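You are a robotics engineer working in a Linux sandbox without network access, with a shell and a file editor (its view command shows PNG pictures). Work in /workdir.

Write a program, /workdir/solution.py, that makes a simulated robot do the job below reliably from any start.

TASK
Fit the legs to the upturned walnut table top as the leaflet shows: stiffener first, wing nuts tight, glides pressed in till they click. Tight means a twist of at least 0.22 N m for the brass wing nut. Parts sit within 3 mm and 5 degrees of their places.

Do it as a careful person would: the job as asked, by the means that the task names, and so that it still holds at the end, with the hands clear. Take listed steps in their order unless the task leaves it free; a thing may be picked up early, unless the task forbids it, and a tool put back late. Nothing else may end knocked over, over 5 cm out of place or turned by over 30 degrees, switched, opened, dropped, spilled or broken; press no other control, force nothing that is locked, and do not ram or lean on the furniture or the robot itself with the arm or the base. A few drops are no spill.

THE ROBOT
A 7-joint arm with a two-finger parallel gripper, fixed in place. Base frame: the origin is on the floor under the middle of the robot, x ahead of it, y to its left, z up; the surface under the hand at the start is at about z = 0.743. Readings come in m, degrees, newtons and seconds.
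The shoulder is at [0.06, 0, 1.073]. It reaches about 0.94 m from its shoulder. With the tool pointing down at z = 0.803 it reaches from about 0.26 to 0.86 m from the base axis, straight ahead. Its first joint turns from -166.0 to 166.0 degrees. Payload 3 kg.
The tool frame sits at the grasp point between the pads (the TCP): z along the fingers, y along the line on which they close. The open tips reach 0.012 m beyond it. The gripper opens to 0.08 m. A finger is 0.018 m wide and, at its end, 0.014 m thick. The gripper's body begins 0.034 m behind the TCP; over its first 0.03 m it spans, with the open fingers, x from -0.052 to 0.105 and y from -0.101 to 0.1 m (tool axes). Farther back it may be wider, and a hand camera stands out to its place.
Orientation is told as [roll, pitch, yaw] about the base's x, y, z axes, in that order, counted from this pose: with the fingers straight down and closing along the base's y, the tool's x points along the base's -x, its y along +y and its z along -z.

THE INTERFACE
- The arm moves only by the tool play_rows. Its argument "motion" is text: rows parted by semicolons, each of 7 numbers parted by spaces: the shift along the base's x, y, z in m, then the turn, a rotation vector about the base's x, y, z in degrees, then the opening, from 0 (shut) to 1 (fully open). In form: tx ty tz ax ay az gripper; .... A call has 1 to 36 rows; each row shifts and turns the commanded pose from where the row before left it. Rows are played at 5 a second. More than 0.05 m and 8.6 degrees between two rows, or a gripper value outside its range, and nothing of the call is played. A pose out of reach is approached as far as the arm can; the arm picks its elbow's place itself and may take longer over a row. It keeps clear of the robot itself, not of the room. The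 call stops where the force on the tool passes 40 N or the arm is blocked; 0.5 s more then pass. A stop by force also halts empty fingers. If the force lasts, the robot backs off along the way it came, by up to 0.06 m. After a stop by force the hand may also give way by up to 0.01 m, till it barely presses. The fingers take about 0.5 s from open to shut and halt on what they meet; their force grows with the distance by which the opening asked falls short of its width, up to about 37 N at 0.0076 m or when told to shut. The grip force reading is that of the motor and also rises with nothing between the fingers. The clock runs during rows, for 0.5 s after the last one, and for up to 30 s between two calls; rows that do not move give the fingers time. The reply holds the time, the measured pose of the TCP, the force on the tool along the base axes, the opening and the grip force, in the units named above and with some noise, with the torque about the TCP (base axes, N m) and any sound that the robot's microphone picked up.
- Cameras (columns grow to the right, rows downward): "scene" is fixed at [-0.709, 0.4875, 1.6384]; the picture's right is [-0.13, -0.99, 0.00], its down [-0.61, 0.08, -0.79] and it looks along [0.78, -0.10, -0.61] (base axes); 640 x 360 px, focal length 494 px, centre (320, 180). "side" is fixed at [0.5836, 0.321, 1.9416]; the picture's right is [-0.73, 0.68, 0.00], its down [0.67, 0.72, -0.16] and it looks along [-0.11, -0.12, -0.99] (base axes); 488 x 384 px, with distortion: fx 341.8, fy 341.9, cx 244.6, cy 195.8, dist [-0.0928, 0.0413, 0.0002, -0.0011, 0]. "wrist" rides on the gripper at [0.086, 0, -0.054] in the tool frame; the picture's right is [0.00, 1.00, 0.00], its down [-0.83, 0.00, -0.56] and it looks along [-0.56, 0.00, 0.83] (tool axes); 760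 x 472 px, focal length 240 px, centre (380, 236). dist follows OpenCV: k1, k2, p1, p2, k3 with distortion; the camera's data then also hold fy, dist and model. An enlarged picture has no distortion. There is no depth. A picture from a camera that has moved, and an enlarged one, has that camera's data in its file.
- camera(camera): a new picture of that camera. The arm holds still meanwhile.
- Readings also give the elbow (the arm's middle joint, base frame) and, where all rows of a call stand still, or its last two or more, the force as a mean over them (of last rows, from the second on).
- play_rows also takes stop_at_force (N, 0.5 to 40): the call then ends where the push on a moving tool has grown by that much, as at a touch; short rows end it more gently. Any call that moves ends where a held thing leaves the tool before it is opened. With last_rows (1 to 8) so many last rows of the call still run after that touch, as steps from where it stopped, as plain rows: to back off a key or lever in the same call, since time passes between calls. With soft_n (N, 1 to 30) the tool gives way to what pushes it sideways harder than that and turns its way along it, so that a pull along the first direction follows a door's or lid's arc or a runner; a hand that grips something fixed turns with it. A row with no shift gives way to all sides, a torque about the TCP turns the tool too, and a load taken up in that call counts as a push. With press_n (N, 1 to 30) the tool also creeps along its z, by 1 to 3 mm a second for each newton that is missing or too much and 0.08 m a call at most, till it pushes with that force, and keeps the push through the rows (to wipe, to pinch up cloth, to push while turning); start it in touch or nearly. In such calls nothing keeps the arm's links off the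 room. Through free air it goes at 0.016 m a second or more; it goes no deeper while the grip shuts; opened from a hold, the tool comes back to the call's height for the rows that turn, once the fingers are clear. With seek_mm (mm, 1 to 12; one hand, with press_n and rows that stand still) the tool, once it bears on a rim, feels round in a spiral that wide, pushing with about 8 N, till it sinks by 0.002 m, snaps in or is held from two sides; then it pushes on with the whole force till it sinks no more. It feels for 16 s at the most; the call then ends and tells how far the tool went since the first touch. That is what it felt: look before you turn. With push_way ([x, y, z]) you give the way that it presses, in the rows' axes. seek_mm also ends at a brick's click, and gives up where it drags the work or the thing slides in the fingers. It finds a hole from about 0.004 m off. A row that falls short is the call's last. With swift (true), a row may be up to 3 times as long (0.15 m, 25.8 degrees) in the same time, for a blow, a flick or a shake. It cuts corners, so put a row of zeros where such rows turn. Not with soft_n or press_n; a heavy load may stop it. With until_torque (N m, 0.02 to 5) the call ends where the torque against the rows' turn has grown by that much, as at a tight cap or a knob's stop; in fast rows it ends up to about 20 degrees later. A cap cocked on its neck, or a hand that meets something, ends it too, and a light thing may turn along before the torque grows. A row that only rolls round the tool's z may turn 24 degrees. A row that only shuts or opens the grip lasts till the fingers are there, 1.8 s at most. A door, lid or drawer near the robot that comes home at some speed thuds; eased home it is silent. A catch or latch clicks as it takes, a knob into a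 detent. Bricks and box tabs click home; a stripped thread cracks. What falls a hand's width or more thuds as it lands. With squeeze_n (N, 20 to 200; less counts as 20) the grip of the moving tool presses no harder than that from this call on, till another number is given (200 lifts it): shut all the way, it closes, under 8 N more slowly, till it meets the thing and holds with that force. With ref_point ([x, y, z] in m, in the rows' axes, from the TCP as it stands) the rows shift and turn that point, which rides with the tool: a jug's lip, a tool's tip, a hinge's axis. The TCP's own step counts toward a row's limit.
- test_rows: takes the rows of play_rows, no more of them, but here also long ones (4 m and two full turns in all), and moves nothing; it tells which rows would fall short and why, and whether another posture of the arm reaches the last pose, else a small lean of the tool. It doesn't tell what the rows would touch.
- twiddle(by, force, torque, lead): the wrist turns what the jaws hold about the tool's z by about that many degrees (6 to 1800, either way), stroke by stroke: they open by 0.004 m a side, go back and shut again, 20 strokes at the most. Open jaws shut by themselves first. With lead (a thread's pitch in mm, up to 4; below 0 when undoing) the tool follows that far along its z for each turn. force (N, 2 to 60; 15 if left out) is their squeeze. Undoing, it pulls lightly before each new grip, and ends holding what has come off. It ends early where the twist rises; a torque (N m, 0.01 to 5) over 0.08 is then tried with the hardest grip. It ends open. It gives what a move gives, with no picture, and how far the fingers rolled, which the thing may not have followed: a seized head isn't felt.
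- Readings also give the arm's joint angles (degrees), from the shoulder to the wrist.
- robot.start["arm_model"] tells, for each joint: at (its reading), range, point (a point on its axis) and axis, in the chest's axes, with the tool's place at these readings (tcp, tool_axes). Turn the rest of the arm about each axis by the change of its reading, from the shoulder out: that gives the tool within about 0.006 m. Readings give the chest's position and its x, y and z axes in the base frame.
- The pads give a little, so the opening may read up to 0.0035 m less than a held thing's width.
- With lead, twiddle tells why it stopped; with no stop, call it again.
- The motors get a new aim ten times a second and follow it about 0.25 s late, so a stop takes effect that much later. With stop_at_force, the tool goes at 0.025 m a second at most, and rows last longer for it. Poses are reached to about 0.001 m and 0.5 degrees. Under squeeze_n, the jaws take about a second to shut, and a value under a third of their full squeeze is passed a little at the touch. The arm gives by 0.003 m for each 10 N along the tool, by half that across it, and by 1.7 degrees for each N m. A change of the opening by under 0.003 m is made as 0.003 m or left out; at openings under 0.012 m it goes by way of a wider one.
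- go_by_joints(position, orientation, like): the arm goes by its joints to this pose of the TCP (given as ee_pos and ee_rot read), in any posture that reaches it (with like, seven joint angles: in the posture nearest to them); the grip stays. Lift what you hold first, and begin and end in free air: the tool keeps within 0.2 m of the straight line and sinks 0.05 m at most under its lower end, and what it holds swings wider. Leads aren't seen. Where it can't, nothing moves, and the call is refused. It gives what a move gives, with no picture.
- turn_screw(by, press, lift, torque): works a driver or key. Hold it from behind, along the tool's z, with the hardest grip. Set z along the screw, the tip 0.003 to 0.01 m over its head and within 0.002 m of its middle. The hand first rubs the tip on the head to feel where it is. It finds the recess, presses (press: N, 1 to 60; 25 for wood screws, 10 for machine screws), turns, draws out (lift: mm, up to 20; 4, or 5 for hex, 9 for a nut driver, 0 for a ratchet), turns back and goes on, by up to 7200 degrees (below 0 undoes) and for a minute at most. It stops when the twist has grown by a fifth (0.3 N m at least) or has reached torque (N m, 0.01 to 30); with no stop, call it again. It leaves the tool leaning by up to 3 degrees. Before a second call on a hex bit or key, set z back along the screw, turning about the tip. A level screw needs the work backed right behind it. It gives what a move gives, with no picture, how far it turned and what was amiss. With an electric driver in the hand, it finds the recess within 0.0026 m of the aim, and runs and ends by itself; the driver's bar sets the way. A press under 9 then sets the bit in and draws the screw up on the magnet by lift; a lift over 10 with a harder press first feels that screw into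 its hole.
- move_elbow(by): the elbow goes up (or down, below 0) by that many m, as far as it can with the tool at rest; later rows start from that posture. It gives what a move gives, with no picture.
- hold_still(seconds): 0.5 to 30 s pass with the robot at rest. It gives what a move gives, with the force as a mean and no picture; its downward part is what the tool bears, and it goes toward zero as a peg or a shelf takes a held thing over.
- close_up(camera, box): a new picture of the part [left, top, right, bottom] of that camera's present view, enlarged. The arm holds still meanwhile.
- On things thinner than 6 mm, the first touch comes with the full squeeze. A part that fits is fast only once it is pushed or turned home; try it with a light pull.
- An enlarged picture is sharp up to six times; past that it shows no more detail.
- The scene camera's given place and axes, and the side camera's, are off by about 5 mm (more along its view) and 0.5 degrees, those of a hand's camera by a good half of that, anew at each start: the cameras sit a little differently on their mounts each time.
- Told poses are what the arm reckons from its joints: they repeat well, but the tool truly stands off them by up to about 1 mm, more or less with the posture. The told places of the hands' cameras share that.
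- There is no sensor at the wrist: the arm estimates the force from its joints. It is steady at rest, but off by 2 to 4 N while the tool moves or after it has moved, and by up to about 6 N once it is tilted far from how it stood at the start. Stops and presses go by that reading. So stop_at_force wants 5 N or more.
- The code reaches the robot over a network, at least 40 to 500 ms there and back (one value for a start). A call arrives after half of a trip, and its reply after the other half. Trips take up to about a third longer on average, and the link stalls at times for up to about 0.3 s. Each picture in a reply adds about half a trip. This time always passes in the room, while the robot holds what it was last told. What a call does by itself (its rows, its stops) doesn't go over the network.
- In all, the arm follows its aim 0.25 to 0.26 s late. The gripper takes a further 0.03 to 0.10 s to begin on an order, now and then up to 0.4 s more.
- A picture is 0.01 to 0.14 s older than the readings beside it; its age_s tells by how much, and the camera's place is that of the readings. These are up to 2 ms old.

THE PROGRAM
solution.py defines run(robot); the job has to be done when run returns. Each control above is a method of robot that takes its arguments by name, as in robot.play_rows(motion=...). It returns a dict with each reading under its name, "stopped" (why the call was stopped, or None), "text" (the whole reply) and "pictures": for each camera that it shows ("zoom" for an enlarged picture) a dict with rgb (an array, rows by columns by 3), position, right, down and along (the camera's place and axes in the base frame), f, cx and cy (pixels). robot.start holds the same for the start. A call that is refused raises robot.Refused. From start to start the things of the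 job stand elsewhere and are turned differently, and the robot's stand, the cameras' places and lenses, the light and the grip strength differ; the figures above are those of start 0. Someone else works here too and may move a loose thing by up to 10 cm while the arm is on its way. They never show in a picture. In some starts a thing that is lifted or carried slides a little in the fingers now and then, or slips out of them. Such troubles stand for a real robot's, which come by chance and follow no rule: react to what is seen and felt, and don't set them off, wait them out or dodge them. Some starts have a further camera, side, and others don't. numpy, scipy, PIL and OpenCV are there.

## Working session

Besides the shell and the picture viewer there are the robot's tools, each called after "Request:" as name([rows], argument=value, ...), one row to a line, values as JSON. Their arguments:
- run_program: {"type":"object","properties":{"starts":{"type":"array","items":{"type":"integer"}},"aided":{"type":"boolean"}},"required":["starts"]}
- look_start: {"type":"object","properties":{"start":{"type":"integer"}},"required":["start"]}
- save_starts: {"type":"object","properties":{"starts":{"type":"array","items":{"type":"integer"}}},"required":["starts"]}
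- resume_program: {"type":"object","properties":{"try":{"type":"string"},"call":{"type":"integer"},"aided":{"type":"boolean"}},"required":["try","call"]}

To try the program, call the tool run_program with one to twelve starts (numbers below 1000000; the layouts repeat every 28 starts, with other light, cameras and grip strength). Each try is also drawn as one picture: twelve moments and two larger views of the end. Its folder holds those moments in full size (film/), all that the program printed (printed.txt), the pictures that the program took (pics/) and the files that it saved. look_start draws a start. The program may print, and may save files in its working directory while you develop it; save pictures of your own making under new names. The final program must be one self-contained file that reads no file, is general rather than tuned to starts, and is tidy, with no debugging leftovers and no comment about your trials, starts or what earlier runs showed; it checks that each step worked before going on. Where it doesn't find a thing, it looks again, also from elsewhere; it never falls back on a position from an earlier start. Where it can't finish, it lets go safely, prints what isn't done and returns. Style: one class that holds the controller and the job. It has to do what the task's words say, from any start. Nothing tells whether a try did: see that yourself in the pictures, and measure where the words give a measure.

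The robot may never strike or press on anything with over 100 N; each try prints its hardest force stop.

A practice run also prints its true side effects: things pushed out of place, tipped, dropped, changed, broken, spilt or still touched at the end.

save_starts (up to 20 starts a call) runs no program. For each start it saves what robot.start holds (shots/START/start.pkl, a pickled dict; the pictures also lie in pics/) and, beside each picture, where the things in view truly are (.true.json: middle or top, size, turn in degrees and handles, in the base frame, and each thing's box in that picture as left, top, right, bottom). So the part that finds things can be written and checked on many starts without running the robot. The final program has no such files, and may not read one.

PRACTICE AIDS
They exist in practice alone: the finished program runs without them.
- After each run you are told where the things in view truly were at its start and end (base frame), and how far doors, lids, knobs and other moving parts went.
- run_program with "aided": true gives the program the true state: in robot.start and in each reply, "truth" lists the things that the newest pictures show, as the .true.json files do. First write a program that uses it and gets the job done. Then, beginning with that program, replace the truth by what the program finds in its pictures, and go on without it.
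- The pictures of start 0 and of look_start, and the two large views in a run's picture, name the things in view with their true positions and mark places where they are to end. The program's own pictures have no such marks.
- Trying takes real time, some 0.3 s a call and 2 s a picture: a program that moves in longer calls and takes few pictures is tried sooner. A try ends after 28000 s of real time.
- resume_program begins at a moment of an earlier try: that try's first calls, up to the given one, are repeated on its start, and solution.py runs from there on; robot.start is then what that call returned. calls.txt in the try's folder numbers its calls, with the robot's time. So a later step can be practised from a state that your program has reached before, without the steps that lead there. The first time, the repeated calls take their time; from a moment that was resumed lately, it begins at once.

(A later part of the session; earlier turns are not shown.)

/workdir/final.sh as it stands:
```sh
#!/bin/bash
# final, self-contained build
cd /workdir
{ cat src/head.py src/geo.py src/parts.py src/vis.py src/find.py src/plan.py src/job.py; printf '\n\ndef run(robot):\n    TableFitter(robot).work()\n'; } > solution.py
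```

```bash
cd /workdir; cat src/plan.py
```

```text
# ---------------------------------------------------------------- room for the hand
# A chart holds the height of the highest thing over each cell of the bench, once for each margin,
# and the poses of the hand that have not worked out.

TIP, OPEN = 0.0129, 0.08
SHOULDER = np.array([0.06, 0.0, 1.073])
UPPER_ARM, FOREARM, LONGEST, SHORTEST, MOST_TWIST = 0.3266, 0.3928, 0.713, 0.235, 156
CELL, CHART_CORNER, CHART_SIZE = 0.002, np.array([-0.5, -1.1]), (850, 1100)
BARE, CLOSE, NEAR, ROOMY = 0.0, 0.002, 0.006, 0.016
LEANS = (0, *(side * lean for lean in (10, 20, 27, 34, 41, 45, 49) for side in (1, -1)))

SKINS = {kind: skin_of([solid.corners for solid in model.solids], CELL) for kind, model in SHAPES.items()}
CAMERA_BOX = corners_of((-0.014,) * 3, (0.014,) * 3) @ turn(Y, -34).T + (0.092, 0, -0.062)
BODY_SKIN = skin_of([np.vstack([corners_of((-0.022, -0.102, -0.05), (0.022, 0.102, -0.034)),
                                corners_of((-0.032, -0.104, -0.16), (0.032, 0.104, -0.08))]),
                     corners_of((-0.053, -0.017, -0.08), (-0.02, 0.017, -0.035)),
                     np.vstack([CAMERA_BOX, corners_of((0.02, -0.014, -0.125), (0.03, 0.014, -0.095))]),
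                     drum(0.046, -0.2, -0.103, count=12).solids[0].corners], 0.01)
FINGER_SKIN = skin_of([corners_of((-0.009, 0, -0.008), (0.009, 0.0145, TIP)), finger_solids(0.0)[3]], 0.004)
BOWL = np.array([turn(Z, yaw) @ turn(Y, pitch) @ X for yaw in range(0, 360, 20) for pitch in range(0, 91, 20)])


def cells_of(points):
    return tuple(np.clip(((points[:, :2] - CHART_CORNER) / CELL).astype(int), 0, np.array(CHART_SIZE) - 1).T)


def chart_of(clouds, floor, shunned):
    heights = np.full(CHART_SIZE, floor, np.float32)
    for points in clouds:
        np.maximum.at(heights, cells_of(points), points[:, 2].astype(np.float32))
    sizes = {margin: 2 * round(margin / CELL) + 1 for margin in (BARE, CLOSE, NEAR, ROOMY)}
    return Record(heights={margin: cv2.dilate(heights, cv2.getStructuringElement(cv2.MORPH_ELLIPSE, (size, size)))
                           for margin, size in sizes.items()}, shunned=shunned)


def depth_in(chart, points, margin):
    """How far the points would have to rise to be clear."""
    return float((chart.heights[margin][cells_of(points)] - points[:, 2]).max())


def free_along(chart, points, shift):
    """Whether the points stay clear all the way through a shift."""
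    shares = np.linspace(0, 1, int(np.linalg.norm(shift) / 0.01) + 5)
    return depth_in(chart, np.vstack([points + share * shift for share in shares]), BARE) < 0


def finger_skin(width):
    return np.vstack([(FINGER_SKIN + (0, width / 2, 0)) * (1, side, 1) for side in (-1, 1)])


def wrist_of(hand):
    """The two ends of the short link behind the hand."""
    front = hand[:3, 3] - 0.2104 * hand[:3, 2]
    back = SHOULDER - front
    return front, front + 0.088 * unit(back - (back @ hand[:3, 2]) * hand[:3, 2])


def stretch_of(hand):
    return np.linalg.norm(wrist_of(hand)[1] - SHOULDER)


def forearm_of(hand):
    """The way from the wrist along the forearm, with the elbow at its highest; also the way to the shoulder."""
    line = SHOULDER - wrist_of(hand)[1]
    stretch, back = np.linalg.norm(line), unit(line)
    bend = np.degrees(np.arccos(min(1.0, (FOREARM ** 2 + stretch ** 2 - UPPER_ARM ** 2) / (2 * FOREARM * stretch))))
    return turn(unit(np.cross(back, Z)), bend + 12) @ back, back


def arm_skin(hand):
    """The underside of the wrist and of the forearm, which bulges to its left, wherever the elbow may swing."""
    (front, wrist), (steepest, back), shares = wrist_of(hand), forearm_of(hand), np.linspace(-1, 1, 5)
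    forearms = Rotation.from_rotvec(np.outer(35 * shares, back), degrees=True).apply(steepest)
    across = np.cross(hand[:3, 2], wrist - front)
    swing = np.arctan(forearms[-1] @ across / (forearms[-1] @ (wrist - front)))
    links = Rotation.from_rotvec(np.outer(swing * shares, hand[:3, 2])).apply(wrist - front)
    lefts = unit(np.cross(hand[:3, 2], links))
    centres = [front + links + aside * lefts + along * forearms
               for aside, along in ((0, 0), (0.04, 0), (0.08, 0), (0.065, 0.08), (0.03, 0.16), (0, 0.24))]
    return (np.vstack([front, front + links / 2, *centres])[:, None] + 0.055 * BOWL).reshape(-1, 3)


def body_depth(chart, hand, margin):
    return depth_in(chart, np.vstack([apply(hand, BODY_SKIN), arm_skin(hand)]), margin) + margin / 2


def lifted_clear(chart, hand, skin):
    """The pose, raised as far as the hand and these points on it need to be well clear of everything."""
    return shifted(hand, Z * max(0.0, body_depth(chart, hand, ROOMY) + 0.006,
                                 depth_in(chart, apply(hand, skin), ROOMY) + 0.012))


def hand_at(position, yaw, tilt=(0, 0, 0)):
    return pose(position, turn(tilt, 1.0) @ turn(Z, yaw) @ FINGERS_DOWN)


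def stance_of(hand):
    """The hand's pose as position, tilt and yaw, the yaw counted the way that the last joint can turn."""
    tilt, middle = aligning(-Z, hand[:3, 2]), heading(hand[:3, 3] - SHOULDER) + 45
    yaw = heading(-(tilt.T @ hand[:3, 0]))
    return np.r_[hand[:3, 3], turn_vector(tilt), middle + wrap(yaw - middle)]


def clear_of_shoulder(hand):
    """The pose, moved outward if the arm can't fold up that far."""
    front = wrist_of(hand)[0] - SHOULDER
    lack = SHORTEST + 0.07 - np.linalg.norm(front[:2])
    return shifted(hand, max(0.0, lack) * unit(front * (1, 1, 0)))


def side_on(place):
    """A pose of the hand from which a bar lies right across the wrist camera's picture."""
    way = (place[:3, 3] - SHOULDER) * (1, 1, 0)
    spot = SHOULDER + unit(way) * np.clip(np.linalg.norm(way), 0.38, 0.72)
    return hand_at((*spot[:2], BENCH + 0.17), heading(way) + wrap(heading(place[:3, 1]) - heading(way), 180))


def way_between(start, end, step=0.04, angle=8.0):
    first, last = stance_of(start), stance_of(end)
    change = last - first
    count = max(np.linalg.norm(change[:3]) / step, (np.linalg.norm(change[3:6]) + abs(change[6])) / angle, 1)
    stances = np.linspace(first, last, int(np.ceil(count - 1e-6)) + 1)[1:]
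    return [hand_at(stance[:3], stance[6], stance[3:6]) for stance in stances]


def alike(first, second):
    """Whether two poses of the hand differ by little more than their height."""
    change = change_between(first, second)
    return np.linalg.norm(change[:2]) < 0.015 and np.linalg.norm(change[3:]) < 13


def strain_of(chart, hand):
    """How awkward a pose of the hand is; infinite where it is out of reach or has no room."""
    stretch, lean = stretch_of(hand), angle_between(hand[:3, 2], -Z)
    if not SHORTEST < stretch < LONGEST or lean > 56:
        return np.inf
    twist = abs(stance_of(hand)[6] - heading(hand[:3, 3] - SHOULDER) - 45)
    forearm, back = forearm_of(hand)
    flex = angle_between(back, -hand[:3, 2]) - angle_between(back, forearm)
    if twist > MOST_TWIST or flex < -22 or body_depth(chart, hand, NEAR) > 0:
        return np.inf
    return (200 * max(0.0, stretch - 0.695) + 30 * max(0.0, 0.28 - stretch) + (twist / 130) ** 4 + lean / 20
            + max(0.0, 19 - flex) / 15 + 1.5 * (body_depth(chart, hand, ROOMY) > 0)
            + 4 * sum(alike(hand, other) for other in chart.shunned))


# ---------------------------------------------------------------- grips

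def pinch(point, closing, width, wanted, needed, cost=0.0, gap=0.014, squared=None, play=0.0):
    """A way to take a part: the point and the closing direction in its axes, its width there, how far the pads should
    and must reach below that point, how much wider they open, which of its axes they turn to lie between them and,
    where they meet a thin edge, by how much they may stand off it to either side."""
    return Record(point=np.array(point), closing=closing, width=width, wanted=wanted, needed=needed, cost=cost, gap=gap,
                  turn=np.eye(3) if squared is None else aligning(squared, closing), play=play)


def pinches_of(kind, place):
    up = place[2, :3]
    across = unit(np.cross(Z, up)) if abs(up[2]) < 0.997 else X
    if kind == "stiffener":
        spots = np.linspace(-0.028, 0.028, 5)
        shallow = [pinch((x, 0, 0.007), Y, 0.014, 0.0008, -0.001, 3000 * x * x) for x in spots]
        deep = [pinch((x, 0, 0.007), unit(np.cross(up, X)), 0.014, 0.012, 0.003, 2000 * x * x, gap=0.02, squared=Y)
                for x in spots]
        return deep + shallow if abs(up[0]) < 0.06 and abs(up[1]) < 0.04 else deep
    if kind == "frame":
        heights, needed = ((0.095,), 0.012) if up[2] > 0.8 else ((0.06, 0.075, 0.09), 0.005)
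        return [pinch((0, side * (0.1073 + 0.173 * z), z), turn(X, -9.8 * side) @ Y, 0.022, 0.014, needed,
                      40 * (z - heights[0]), gap=0.024) for side in (-1, 1) for z in heights]
    if kind == "nut" and abs(up[2]) < 0.75:
        return [pinch((0, 0, 0.007), unit(Z - up[2] * up), 0.0145, 0.005, 0.001, 2, gap=0.018, squared=Z),
                *[pinch((0, 0, 0.013), X, 0.038, 0.012, 0.004)] * bool(abs(up[0]) < 0.14)]
    if kind == "nut":
        return [pinch((0, 0, 0.013), X, 0.039, 0.009 if up[2] > 0 else 0.006, 0.0015, 2, play=0.0075),
                *(pinch((0, 0, 0.005), toward(90 + yaw), 0.016, 0.0035, 0.0, abs(yaw) / 15)
                  for yaw in range(-18, 19, 9))]
    closings = [turn(Z, yaw) @ across for yaw in range(0, 180, 15)]
    if kind == "washer":
        return [pinch(CENTRES[kind], closing, 0.024, 0.006, -0.0012, play=0.0075) for closing in closings]
    if abs(up[2]) < 0.97:
        return [pinch((0, 0, 0.018), across, 0.026, 0.005, 0.002)]
    return [pinch((0, 0, 0.0155), closing, 0.026, 0.004, 0.002) for closing in closings]


def finger_room(others, way, hand, point, reach):
    """The best way to fit the fingers in round a point: opened less, moved aside or raised; None if there is none."""
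    best, sideways = None, unit(np.cross(hand[:3, 1], Z))
    asides = way.play * np.array([0, -0.4, 0.4, -0.7, 0.7, -1, 1]) if way.play else [0]
    for margin, gap, aside in product((CLOSE, BARE), (way.gap, 0.007), asides):
        cost = 1.5 * (gap < way.gap) + 3 * (margin < CLOSE) + 200 * abs(aside)
        start = shifted(hand, aside * sideways)
        if best and cost >= best.cost or stretch_of(start) > LONGEST:
            continue
        fingers = apply(start, np.vstack([finger_skin(way.width + gap), finger_skin(way.width - 0.002)]))
        lift = max(0.0, depth_in(others, fingers, margin) + 0.001)
        x, _, z = apply(inverse(start), point - lift * Z)
        cover = min(TIP - z, 0.009 - abs(x)) if way.play else reach - lift
        lack = max(0.0, 0.003 - cover) if way.play else 0.0
        cost += (1.5 * (depth_in(others, fingers, NEAR) > lift) + 300 * lift
                 + lack * (1500 + 60 * angle_between(hand[:3, 2], -Z)))
        if cover >= way.needed and cost < (best.cost if best else np.inf):
            best = Record(hand=shifted(start, lift * Z), pinch=way, opening=way.width + gap, cost=cost,
                          deeper=(lift + 0.002) * (min(lift, lack) > 0.001))
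    return best


def grips_on(thing, chart, others, pinches=None):
    """All poses in which the hand can take a thing, given the charts with and without that thing."""
    found = []
    for way in pinches or pinches_of(thing.kind, thing.place):
        point, closing = apply(thing.place, way.point), thing.place[:3, :3] @ way.closing
        if abs(closing[2]) > 0.38:
            continue
        roll = aligning(closing * (1, 1, 0), closing)
        for side, lean in product((-90, 90), LEANS):
            rotation = roll @ turn(Z, heading(closing) + side) @ turn(Y, lean) @ FINGERS_DOWN
            tips = (corners_of((-0.009, 0, TIP - 0.0038), (0.009, 0, TIP - 0.0038)) @ rotation[2]).min()
            reach = way.wanted + 0.003 * abs(np.sin(np.radians(lean)))
            hand = pose(point - rotation @ (0, 0, 0.0038) - roll[:, 2] * (reach + tips), rotation)
            grip = finger_room(others, way, hand, point, reach)
            if grip:
                grip.cost += way.cost + strain_of(chart, grip.hand)
                grip.part = thing.place @ pose(way.point, way.turn) @ pose(-way.point)
                found.append(grip)
    return sorted((grip for grip in found if np.isfinite(grip.cost)), key=lambda grip: grip.cost)


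# For each kind: the turn after which its seat repeats, the height over the seat at which it enters, the least
# and the most height at which it may be let go, and the height at which it then comes to rest.
ENTRIES = {
    "stiffener": Record(period=180, entry=0.014, least=0.004, most=0.012, rest=0.0),
    "frame": Record(period=180, entry=0.020, least=0.0003, most=0.002, rest=0.0),
    "washer": Record(period=15, entry=0.016, least=0.003, most=0.011, rest=0.0),
    "nut": Record(period=15, entry=0.014, least=0.0078, most=0.009, rest=0.0079),
    "glide": Record(period=15, entry=0.010, least=0.002, most=0.006, rest=0.0015),
}

# The tilts through which a part that lies wrong can be righted step by step.
RIGHTING = {"frame": (16,), "nut": (20, 32, 40, 115), "glide": (48, 90, 98, 104)}


def misfit(kind, place, seat):
    """How far a part stands off its seat at the most, sideways and upward."""
    yaw = heading(seat[:3, :3].T @ place[:3, 0])
    ideal = spun(seat, yaw if kind in SMALL else yaw - wrap(yaw, 180))
    offsets = apply(place, CORNERS[kind]) - apply(ideal, CORNERS[kind])
    return np.linalg.norm(offsets[:, :2], axis=1).max(), offsets[:, 2].max()


def poses_in(kind, seat):
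    """How a part may lie that has gone into its seat, all the way or not."""
    if kind == "stiffener":
        return [seat, *(seat @ pose((side * 0.005, 0, 0.007), turn(Y, -side * 2.7)) for side in (-1, 1))]
    return [seat @ level((0, 0, height), yaw) for height in np.arange(0, ENTRIES[kind].entry + 0.002, 0.002)
            for yaw in range(0, 180, 10 if kind == "nut" else 180)]


def drops_into(kind, seat):
    """The ways to let a held part go into its seat, as a function of how it is held."""
    way = ENTRIES[kind]
    drops = [Record(place=spun(seat, yaw), least=way.least, most=way.most, cost=0.0)
             for yaw in range(0, 360, way.period)]
    return lambda held: drops


def drops_onto(thing, top, others, groove_filled):
    """The ways to set a held part down on the top: as nearly upright as may be, or else as it lies now.
    At the top's ends the hand has room to lean far, so parts that lie wrong are also righted there."""
    lying = inverse(top) @ thing.place
    tilt, across = tilt_of(lying), thing.kind == "frame" and groove_filled
    rows = (0.105, -0.105) if thing.kind == "frame" and not groove_filled else (0.04, -0.04, 0.105, -0.105)
    spots = [np.array([x, y, 0.0]) for x in (0, -0.065, 0.065) for y in rows]
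    spots = [spot for spot in spots if depth_in(others, apply(top, spot + BOWL * (0.025, 0.025, 0)), ROOMY) < 0]
    spots = spots[:4] if thing.kind in SMALL else spots + [x * X for x in (-0.105, 0, 0.105)] * across
    ends = [np.array([x, 0, 0]) for x in (-0.183, 0.183)]

    def drops(held):
        attitudes, closing = [(np.eye(3), 0.0)], heading(held[1, :3])
        attitudes += [(turn(X, side * less) @ turn(Z, -closing), less / 12)
                      for less in RIGHTING.get(thing.kind, ()) if less < tilt - 25 for side in (-1, 1)]
        if thing.kind == "nut" and abs(held[1, 2]) > 0.9:
            attitudes = [(turn(X, 90) @ turn(Z, yaw), 30.0) for yaw in (18, -18, 162, -162)]
        elif tilt > 20 and lying[2, 3] < -0.005:
            attitudes.append((lying[:3, :3], 22.0))
        for rotation, cost in [*attitudes, (FINGERS_DOWN @ held[:3, :3], 40.0 if tilt > 20 else 60.0)]:
            if (rotation @ held[2, :3])[2] > -0.55:
                continue
            for spot, yaw in product(spots + ends * (thing.kind == "nut" and 0 < cost < 4), range(0, 360, 30)):
                place = resting(thing.kind, turn(Z, yaw) @ rotation, spot, 0.0)
                skin = apply(place, SKINS[thing.kind][::7])
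                on_top = np.all(np.abs(skin[:, :2]) < (0.197, 0.142))
                in_groove = np.all(np.abs(skin[:, :2]) < (0.16, 0.014), axis=1).any()
                if on_top and (across or not in_groove) and depth_in(others, apply(top, skin), NEAR) < 0.001:
                    way = spot if thing.kind in SMALL else change_between(lying, place) * (2, 2, 0, 0, 0, 0.003)
                    toil = 12 * np.linalg.norm(way) + 4 * abs(place[0, 2]) * (cost > 5)
                    yield Record(place=top @ place, least=0.0005, most=0.014, cost=cost + toil)
    return drops


def best_drop(chart, held, width, drops):
    """The least awkward of the drops, with the height at which the fingers have room to let go; or None."""
    fingers, best = finger_skin(width + 0.004), None
    for drop in drops:
        hand = drop.place @ inverse(held)
        if hand[2, 2] > -0.55:
            continue
        height = max(drop.least, depth_in(chart, apply(hand, fingers), CLOSE) + 0.0017)
        if height <= drop.most:
            strain = drop.cost + strain_of(chart, shifted(hand, height * Z)) + 150 * (height - drop.least)
            if strain < (best.strain if best else np.inf):
                best = Record(**{**vars(drop), "height": height, "strain": strain})
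    return best


def best_grip(thing, chart, others, drops, near, pull):
    """The least awkward grip with which a thing can be taken and brought to one of the drops; or None.
    Each degree by which it differs from the pose near counts against it with the weight pull."""
    grips = grips_on(thing, chart, others)
    for grip in grips:
        twist = abs(stance_of(grip.hand) - stance_of(near))[6]
        grip.cost += pull * (angle_between(grip.hand[:3, 2], near[:3, 2]) + twist)
    best = None
    for grip in sorted(grips, key=lambda grip: grip.cost):
        if best and grip.cost > best.cost - 0.3:
            break
        held = inverse(grip.hand) @ grip.part
        drop = best_drop(others, held, grip.pinch.width, drops(held))
        if drop and grip.cost + drop.strain < (best.cost if best else np.inf):
            grip.cost += drop.strain
            best = grip
    return best


def hovering(chart, kind, hand):
    """A pose over a seat, drawn back from the camera as far as the held part would hide that seat."""
    above = shifted(hand, (ENTRIES[kind].entry + 0.02) * Z)
    back = shifted(above, -(0.04 if kind == "frame" else 0.03 * max(0.0, hand[2, 0])) * unit(hand[:3, 0] * (1, 1, 0)))
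    return back if np.isfinite(strain_of(chart, back)) else above


def slides(thing, others, shifts):
    """Those of the shifts that a part is free to slide by, each with the grips that it then offers."""
    skin = SKINS[thing.kind][::5]
    inward = np.clip(0.6 * (skin.mean(axis=0) - skin), -0.012, 0.012) @ thing.place[:3, :3].T
    core = apply(thing.place, skin) + inward * (1, 1, 0)
    return [(shift, grips_on(Record(kind=thing.kind, place=shifted(thing.place, shift)), others, others))
            for shift in shifts if free_along(others, core + 0.0015 * Z, shift)]


def best_drag(thing, chart, others, shifts):
    """How the fingers pinch a bar anywhere and slide it to where it can be lifted by its middle; or None."""
    pinches = [pinch((x, 0, 0.007), Y, 0.014, 0.004, -0.001, 10 * abs(x)) for x in np.linspace(-0.135, 0.135, 11)]
    holds, ways = grips_on(thing, chart, others, pinches), []
    for hold, (shift, grips) in product(holds, slides(thing, others, shifts)):
        end = shifted(hold.hand, shift)
        if grips and free_along(others, apply(hold.hand, np.vstack([finger_skin(hold.opening), BODY_SKIN])), shift):
            twist = abs(hold.pinch.point[0] * (shift @ thing.place[:3, 1]))
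            cost = hold.cost + strain_of(others, end) + grips[0].cost + 15 * np.linalg.norm(shift) + 600 * twist
            ways.append(Record(opening=hold.opening, squeezed=0.0, start=hold.hand, end=end, cost=cost))
    return min((way for way in ways if np.isfinite(way.cost)), key=lambda way: way.cost, default=None)


def best_sweep(thing, chart, others, shifts):
    """How the narrowed fingers push a part by one of these shifts, best to where it can be taken; or None."""
    skin, best = apply(thing.place, SKINS[thing.kind][::5]), None
    middle = skin.mean(axis=0)
    for shift, grips in slides(thing, others, shifts):
        ahead, length = unit(shift), np.linalg.norm(shift)
        toil = grips[0].cost + 60 * length if grips else 40 - 60 * length
        for yaw, lean, aside in product(range(0, 360, 30), LEANS[:9], (0, -0.005, 0.005, -0.01, 0.01)):
            if best and toil + 500 * abs(aside) > best.cost:
                continue
            rotation = turn(Z, heading(ahead) + yaw) @ turn(Y, lean) @ FINGERS_DOWN
            fingers = finger_skin(0.012) @ rotation.T
            tips = fingers[fingers[:, 2] < fingers[:, 2].min() + 0.012]
            spot = (middle - tips.mean(axis=0)) * (1, 1, 0) + (skin[:, 2].min() + 0.002 - tips[:, 2].min()) * Z
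            spot += aside * np.cross(Z, ahead) - (((tips + spot) @ ahead).max() - (skin @ ahead).min() + 0.006) * ahead
            start, end, fingers = pose(spot, rotation), pose(spot + 1.15 * shift, rotation), fingers + spot
            if depth_in(chart, fingers, BARE) < 0 and free_along(others, fingers, 1.15 * shift):
                cost = toil + 500 * abs(aside) + max(strain_of(chart, start), strain_of(others, end))
                if cost < (best.cost if best else np.inf):
                    best = Record(opening=0.012, squeezed=0.012, start=start, end=end, cost=cost)
    return best


def best_tipping(thing, others):
    """How the fingers press down both wings of a nut that lies on its side with one wing raised, so that it comes
    to rest on them and can be taken by their tips; None for any other thing, or if there is no room."""
    up, axis = thing.place[2, :3], unit(thing.place[:3, 2] * (1, 1, 0) + 1e-9)
    if thing.kind != "nut" or abs(up[2]) > 0.2 or abs(up[0]) < 0.14:
        return None
    spot = apply(thing.place, (0, 0, 0.0275))
    spot[2] = apply(thing.place, SKINS["nut"])[:, 2].min() + TIP + 0.005
    end = min((hand_at(spot, heading(axis) + yaw) for yaw in (0, 180)), key=lambda hand: strain_of(others, hand))
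    if strain_of(others, end) > 7 or depth_in(others, apply(end, finger_skin(0.024)), CLOSE) > 0:
        return None
    return Record(opening=0.024, squeezed=0.024, start=shifted(end, 0.014 * Z - 0.004 * axis), end=end)


def best_press(chart, point):
    """The least awkward pose in which the shut fingers touch a point from above."""
    hands = []
    for yaw, lean in product(range(0, 360, 20), LEANS[:7]):
        rotation = turn(Z, yaw) @ turn(Y, lean) @ FINGERS_DOWN
        hands.append(pose(point - rotation @ (-0.007 * np.sign(lean), 0, TIP), rotation))
    return min(hands, key=lambda hand: strain_of(chart, hand))


# ---------------------------------------------------------------- strokes on a wing nut
# A lane is a run of yaws through which the hand, at some lean, can turn between the frame's legs.

def best_orbit(chart, nut):
    """Poses in which one finger of the open hand circles clockwise round a nut's hub, each with the bearing
    at which that finger then stands from the nut; the hand keeps its attitude. Empty if there is no room."""
    best, least = [], np.inf
    for yaw, lean, side in product(range(0, 360, 10), (0, -8, 8), (-1, 1)):
        rotation, bearings = turn(Z, yaw) @ turn(Y, lean) @ FINGERS_DOWN, range(345, 0, -30)
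        middle = nut + 0.015 * Z - rotation @ (0, side * (OPEN / 2 + 0.0072), TIP - 0.005)
        hands = [pose(middle + turn(Z, yaw) @ (0.011 * ray + np.sign(ray) * (0.009, 0.0072, 0)), rotation)
                 for ray in map(toward, bearings)]
        strain = max(strain_of(chart, hand) for hand in hands[1::3])
        if strain < least and all(np.isfinite(strain_of(chart, hand))
                                  and depth_in(chart, apply(hand, finger_skin(OPEN)), CLOSE) < 0 for hand in hands):
            best, least = [Record(hand=hand, bearing=yaw + bearing) for hand, bearing in zip(hands, bearings)], strain
    return best


def turning_hand(nut, yaw, lean):
    return pose(nut + (TIP + 0.004) * Z, turn(Z, yaw) @ turn(Y, lean) @ FINGERS_DOWN)


def open_to(chart, hand):
    return np.isfinite(strain_of(chart, hand)) and not any(alike(hand, other) for other in chart.shunned)


def lanes_at(chart, nut):
    lanes = []
    yaws = heading(nut - SHOULDER) + 45 + np.arange(-MOST_TWIST, MOST_TWIST + 1, 3)
    for lean in (0, -12, 12, -22, 22, -32, 32):
        for free, run in groupby(yaws, lambda yaw: open_to(chart, turning_hand(nut, yaw, lean))):
            run = list(run)
            if free and len(run) > 4:
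                lanes.append(Record(lean=lean, first=run[-1], last=run[1]))
    return lanes


def best_stroke(lanes, wings):
    """The lane and the yaw at which to shut the fingers, so as to turn wings at this yaw farthest clockwise.

    Shut within about 25 degrees of the wings' line, the pads take the hub and drive the wings once they lag
    by 28; up to 55 degrees they wedge the wings on; beyond that they take them by their tips."""
    best = None
    for lane in lanes:
        for yaw in np.arange(lane.last, lane.first + 1, 3):
            lag = (wings - yaw + 15) % 180 - 15
            gain = yaw - lane.last + (lag - 28) * (lag < 55)
            merit = (min(gain, 50) - 15 * (lag > 26) - 6 * max(0, lag - 64) - 12 * max(0, 15 - gain)
                     - abs(lane.lean) / 2)
            if not best or merit > best[0]:
                best = merit, lane, yaw
    return best[1:]
```

```bash
cd /workdir; cp -r src /tmp/src_ctx11; ./final.sh; wc solution.py; awk 'length>120' solution.py | wc -l; python3 -c "import ast;ast.parse(open('solution.py').read())"; grep -n "open(\|pickle\|print(\|truth\|^class " solution.py; grep -n -B3 "^# -----" solution.py | cut -c1-110; tail -8 solution.py; python3 -m pyflakes solution.py 2>&1 | head
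```

```text
  1990  12591 104437 solution.py
0
1127:class Setback(Exception):
1131:class TableFitter:
1970:                print("Setback:", setback)
1986:        print("Not done: " + ", ".join(undone) if undone else "The legs are fitted.")
7-from scipy.spatial import ConvexHull
8-from scipy.spatial.transform import Rotation
9-
10:# ---------------------------------------------------------------- poses
--
82-    return turn(unit(np.cross(source, target)), angle_between(source, target))
83-
84-
85:# ---------------------------------------------------------------- shapes
--
207-    return result
208-
209-
210:# ---------------------------------------------------------------- the parts (m, each in its own axes)
--
328-    return [*map(solid_of, finger_solids(width)), box((-0.022, -0.102, -0.05), (0.022, 0.102, -0.034))]
329-
330-
331:# ---------------------------------------------------------------- fitting shapes to pictures
--
420-    return changes, support
421-
422-
423:# ---------------------------------------------------------------- finding things in pictures
--
638-    ways = (np.eye(4) if pivot is None else pivot)[:3, :2] * np.sign(slack[:2])
639-    return [fit_pose(views, kind, start, slack, np.geomspace(max(pixels, 5), 2, 5).round(), pivot)
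640-            for start in search_edges(views[0], SHAPES[kind], guesses, reach, step, ways.T)[:count]]
641:# ---------------------------------------------------------------- room for the hand
--
784-            + 4 * sum(alike(hand, other) for other in chart.shunned))
785-
786-
787:# ---------------------------------------------------------------- grips
--
1046-    return min(hands, key=lambda hand: strain_of(chart, hand))
1047-
1048-
1049:# ---------------------------------------------------------------- strokes on a wing nut
--
1101-    return best[1:]
1102-
1103-
1104:# ---------------------------------------------------------------- the controller and the job
                self.release()
        self.rise(max(0.0, BENCH + 0.28 - self.aim[2, 3]))
        undone = [seat.kind for seat in self.seats if not seat.done]
        print("Not done: " + ", ".join(undone) if undone else "The legs are fitted.")


def run(robot):
    TableFitter(robot).work()
python3.13: No module named pyflakes
```

```bash
cd /workdir; printf '\n\n' >> src/find.py; ./final.sh; sed -n 638,645p solution.py; python3 - <<'E'
# names defined but never used, and names used but never defined
import ast,builtins,collections
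src=open('/workdir/solution.py').read(); t=ast.parse(src)
loads=collections.Counter(n.id for n in ast.walk(t) if isinstance(n,ast.Name) and isinstance(n.ctx,ast.Load))
attrs=collections.Counter(n.attr for n in ast.walk(t) if isinstance(n,ast.Attribute))
defs=[]
for n in t.body:
    if isinstance(n,(ast.FunctionDef,ast.ClassDef)): defs.append(n.name)
    if isinstance(n,ast.Assign): defs+=[m.id for x in n.targets for m in ast.walk(x) if isinstance(m,ast.Name)]
    if isinstance(n,(ast.Import,ast.ImportFrom)): defs+=[(a.asname or a.name) for a in n.names]
print('unused',[d for d in defs if not loads[d]])
for c in t.body:
    if isinstance(c,ast.ClassDef): print([f.name for f in c.body if isinstance(f,ast.FunctionDef) and not attrs[f.name]])
stores={n.id for n in ast.walk(t) if isinstance(n,ast.Name) and not isinstance(n.ctx,ast.Load)}|{a.arg for a in ast.walk(t) if isinstance(a,ast.arg)}|{n.name for n in ast.walk(t) if isinstance(n,(ast.FunctionDef,ast.ExceptHandler))}|set(defs)
print('undefined',[k for k in loads if k not in stores and not hasattr(builtins,k)])
for f in ast.walk(t):
    if isinstance(f,ast.FunctionDef):
        l={n.id for n in ast.walk(f) if isinstance(n,ast.Name) and isinstance(n.ctx,ast.Load)}
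        s={n.id for n in ast.walk(f) if isinstance(n,ast.Name) and isinstance(n.ctx,ast.Store)}|{a.arg for a in f.args.args}
        u=s-l-{'_','self'}
        if u: print(f.name,u)
E
```

```text
    ways = (np.eye(4) if pivot is None else pivot)[:3, :2] * np.sign(slack[:2])
    return [fit_pose(views, kind, start, slack, np.geomspace(max(pixels, 5), 2, 5).round(), pivot)
            for start in search_edges(views[0], SHAPES[kind], guesses, reach, step, ways.T)[:count]]


# ---------------------------------------------------------------- room for the hand
# A chart holds the height of the highest thing over each cell of the bench, once for each margin,
# and the poses of the hand that have not worked out.
unused []
[]
['__init__']
undefined []
```

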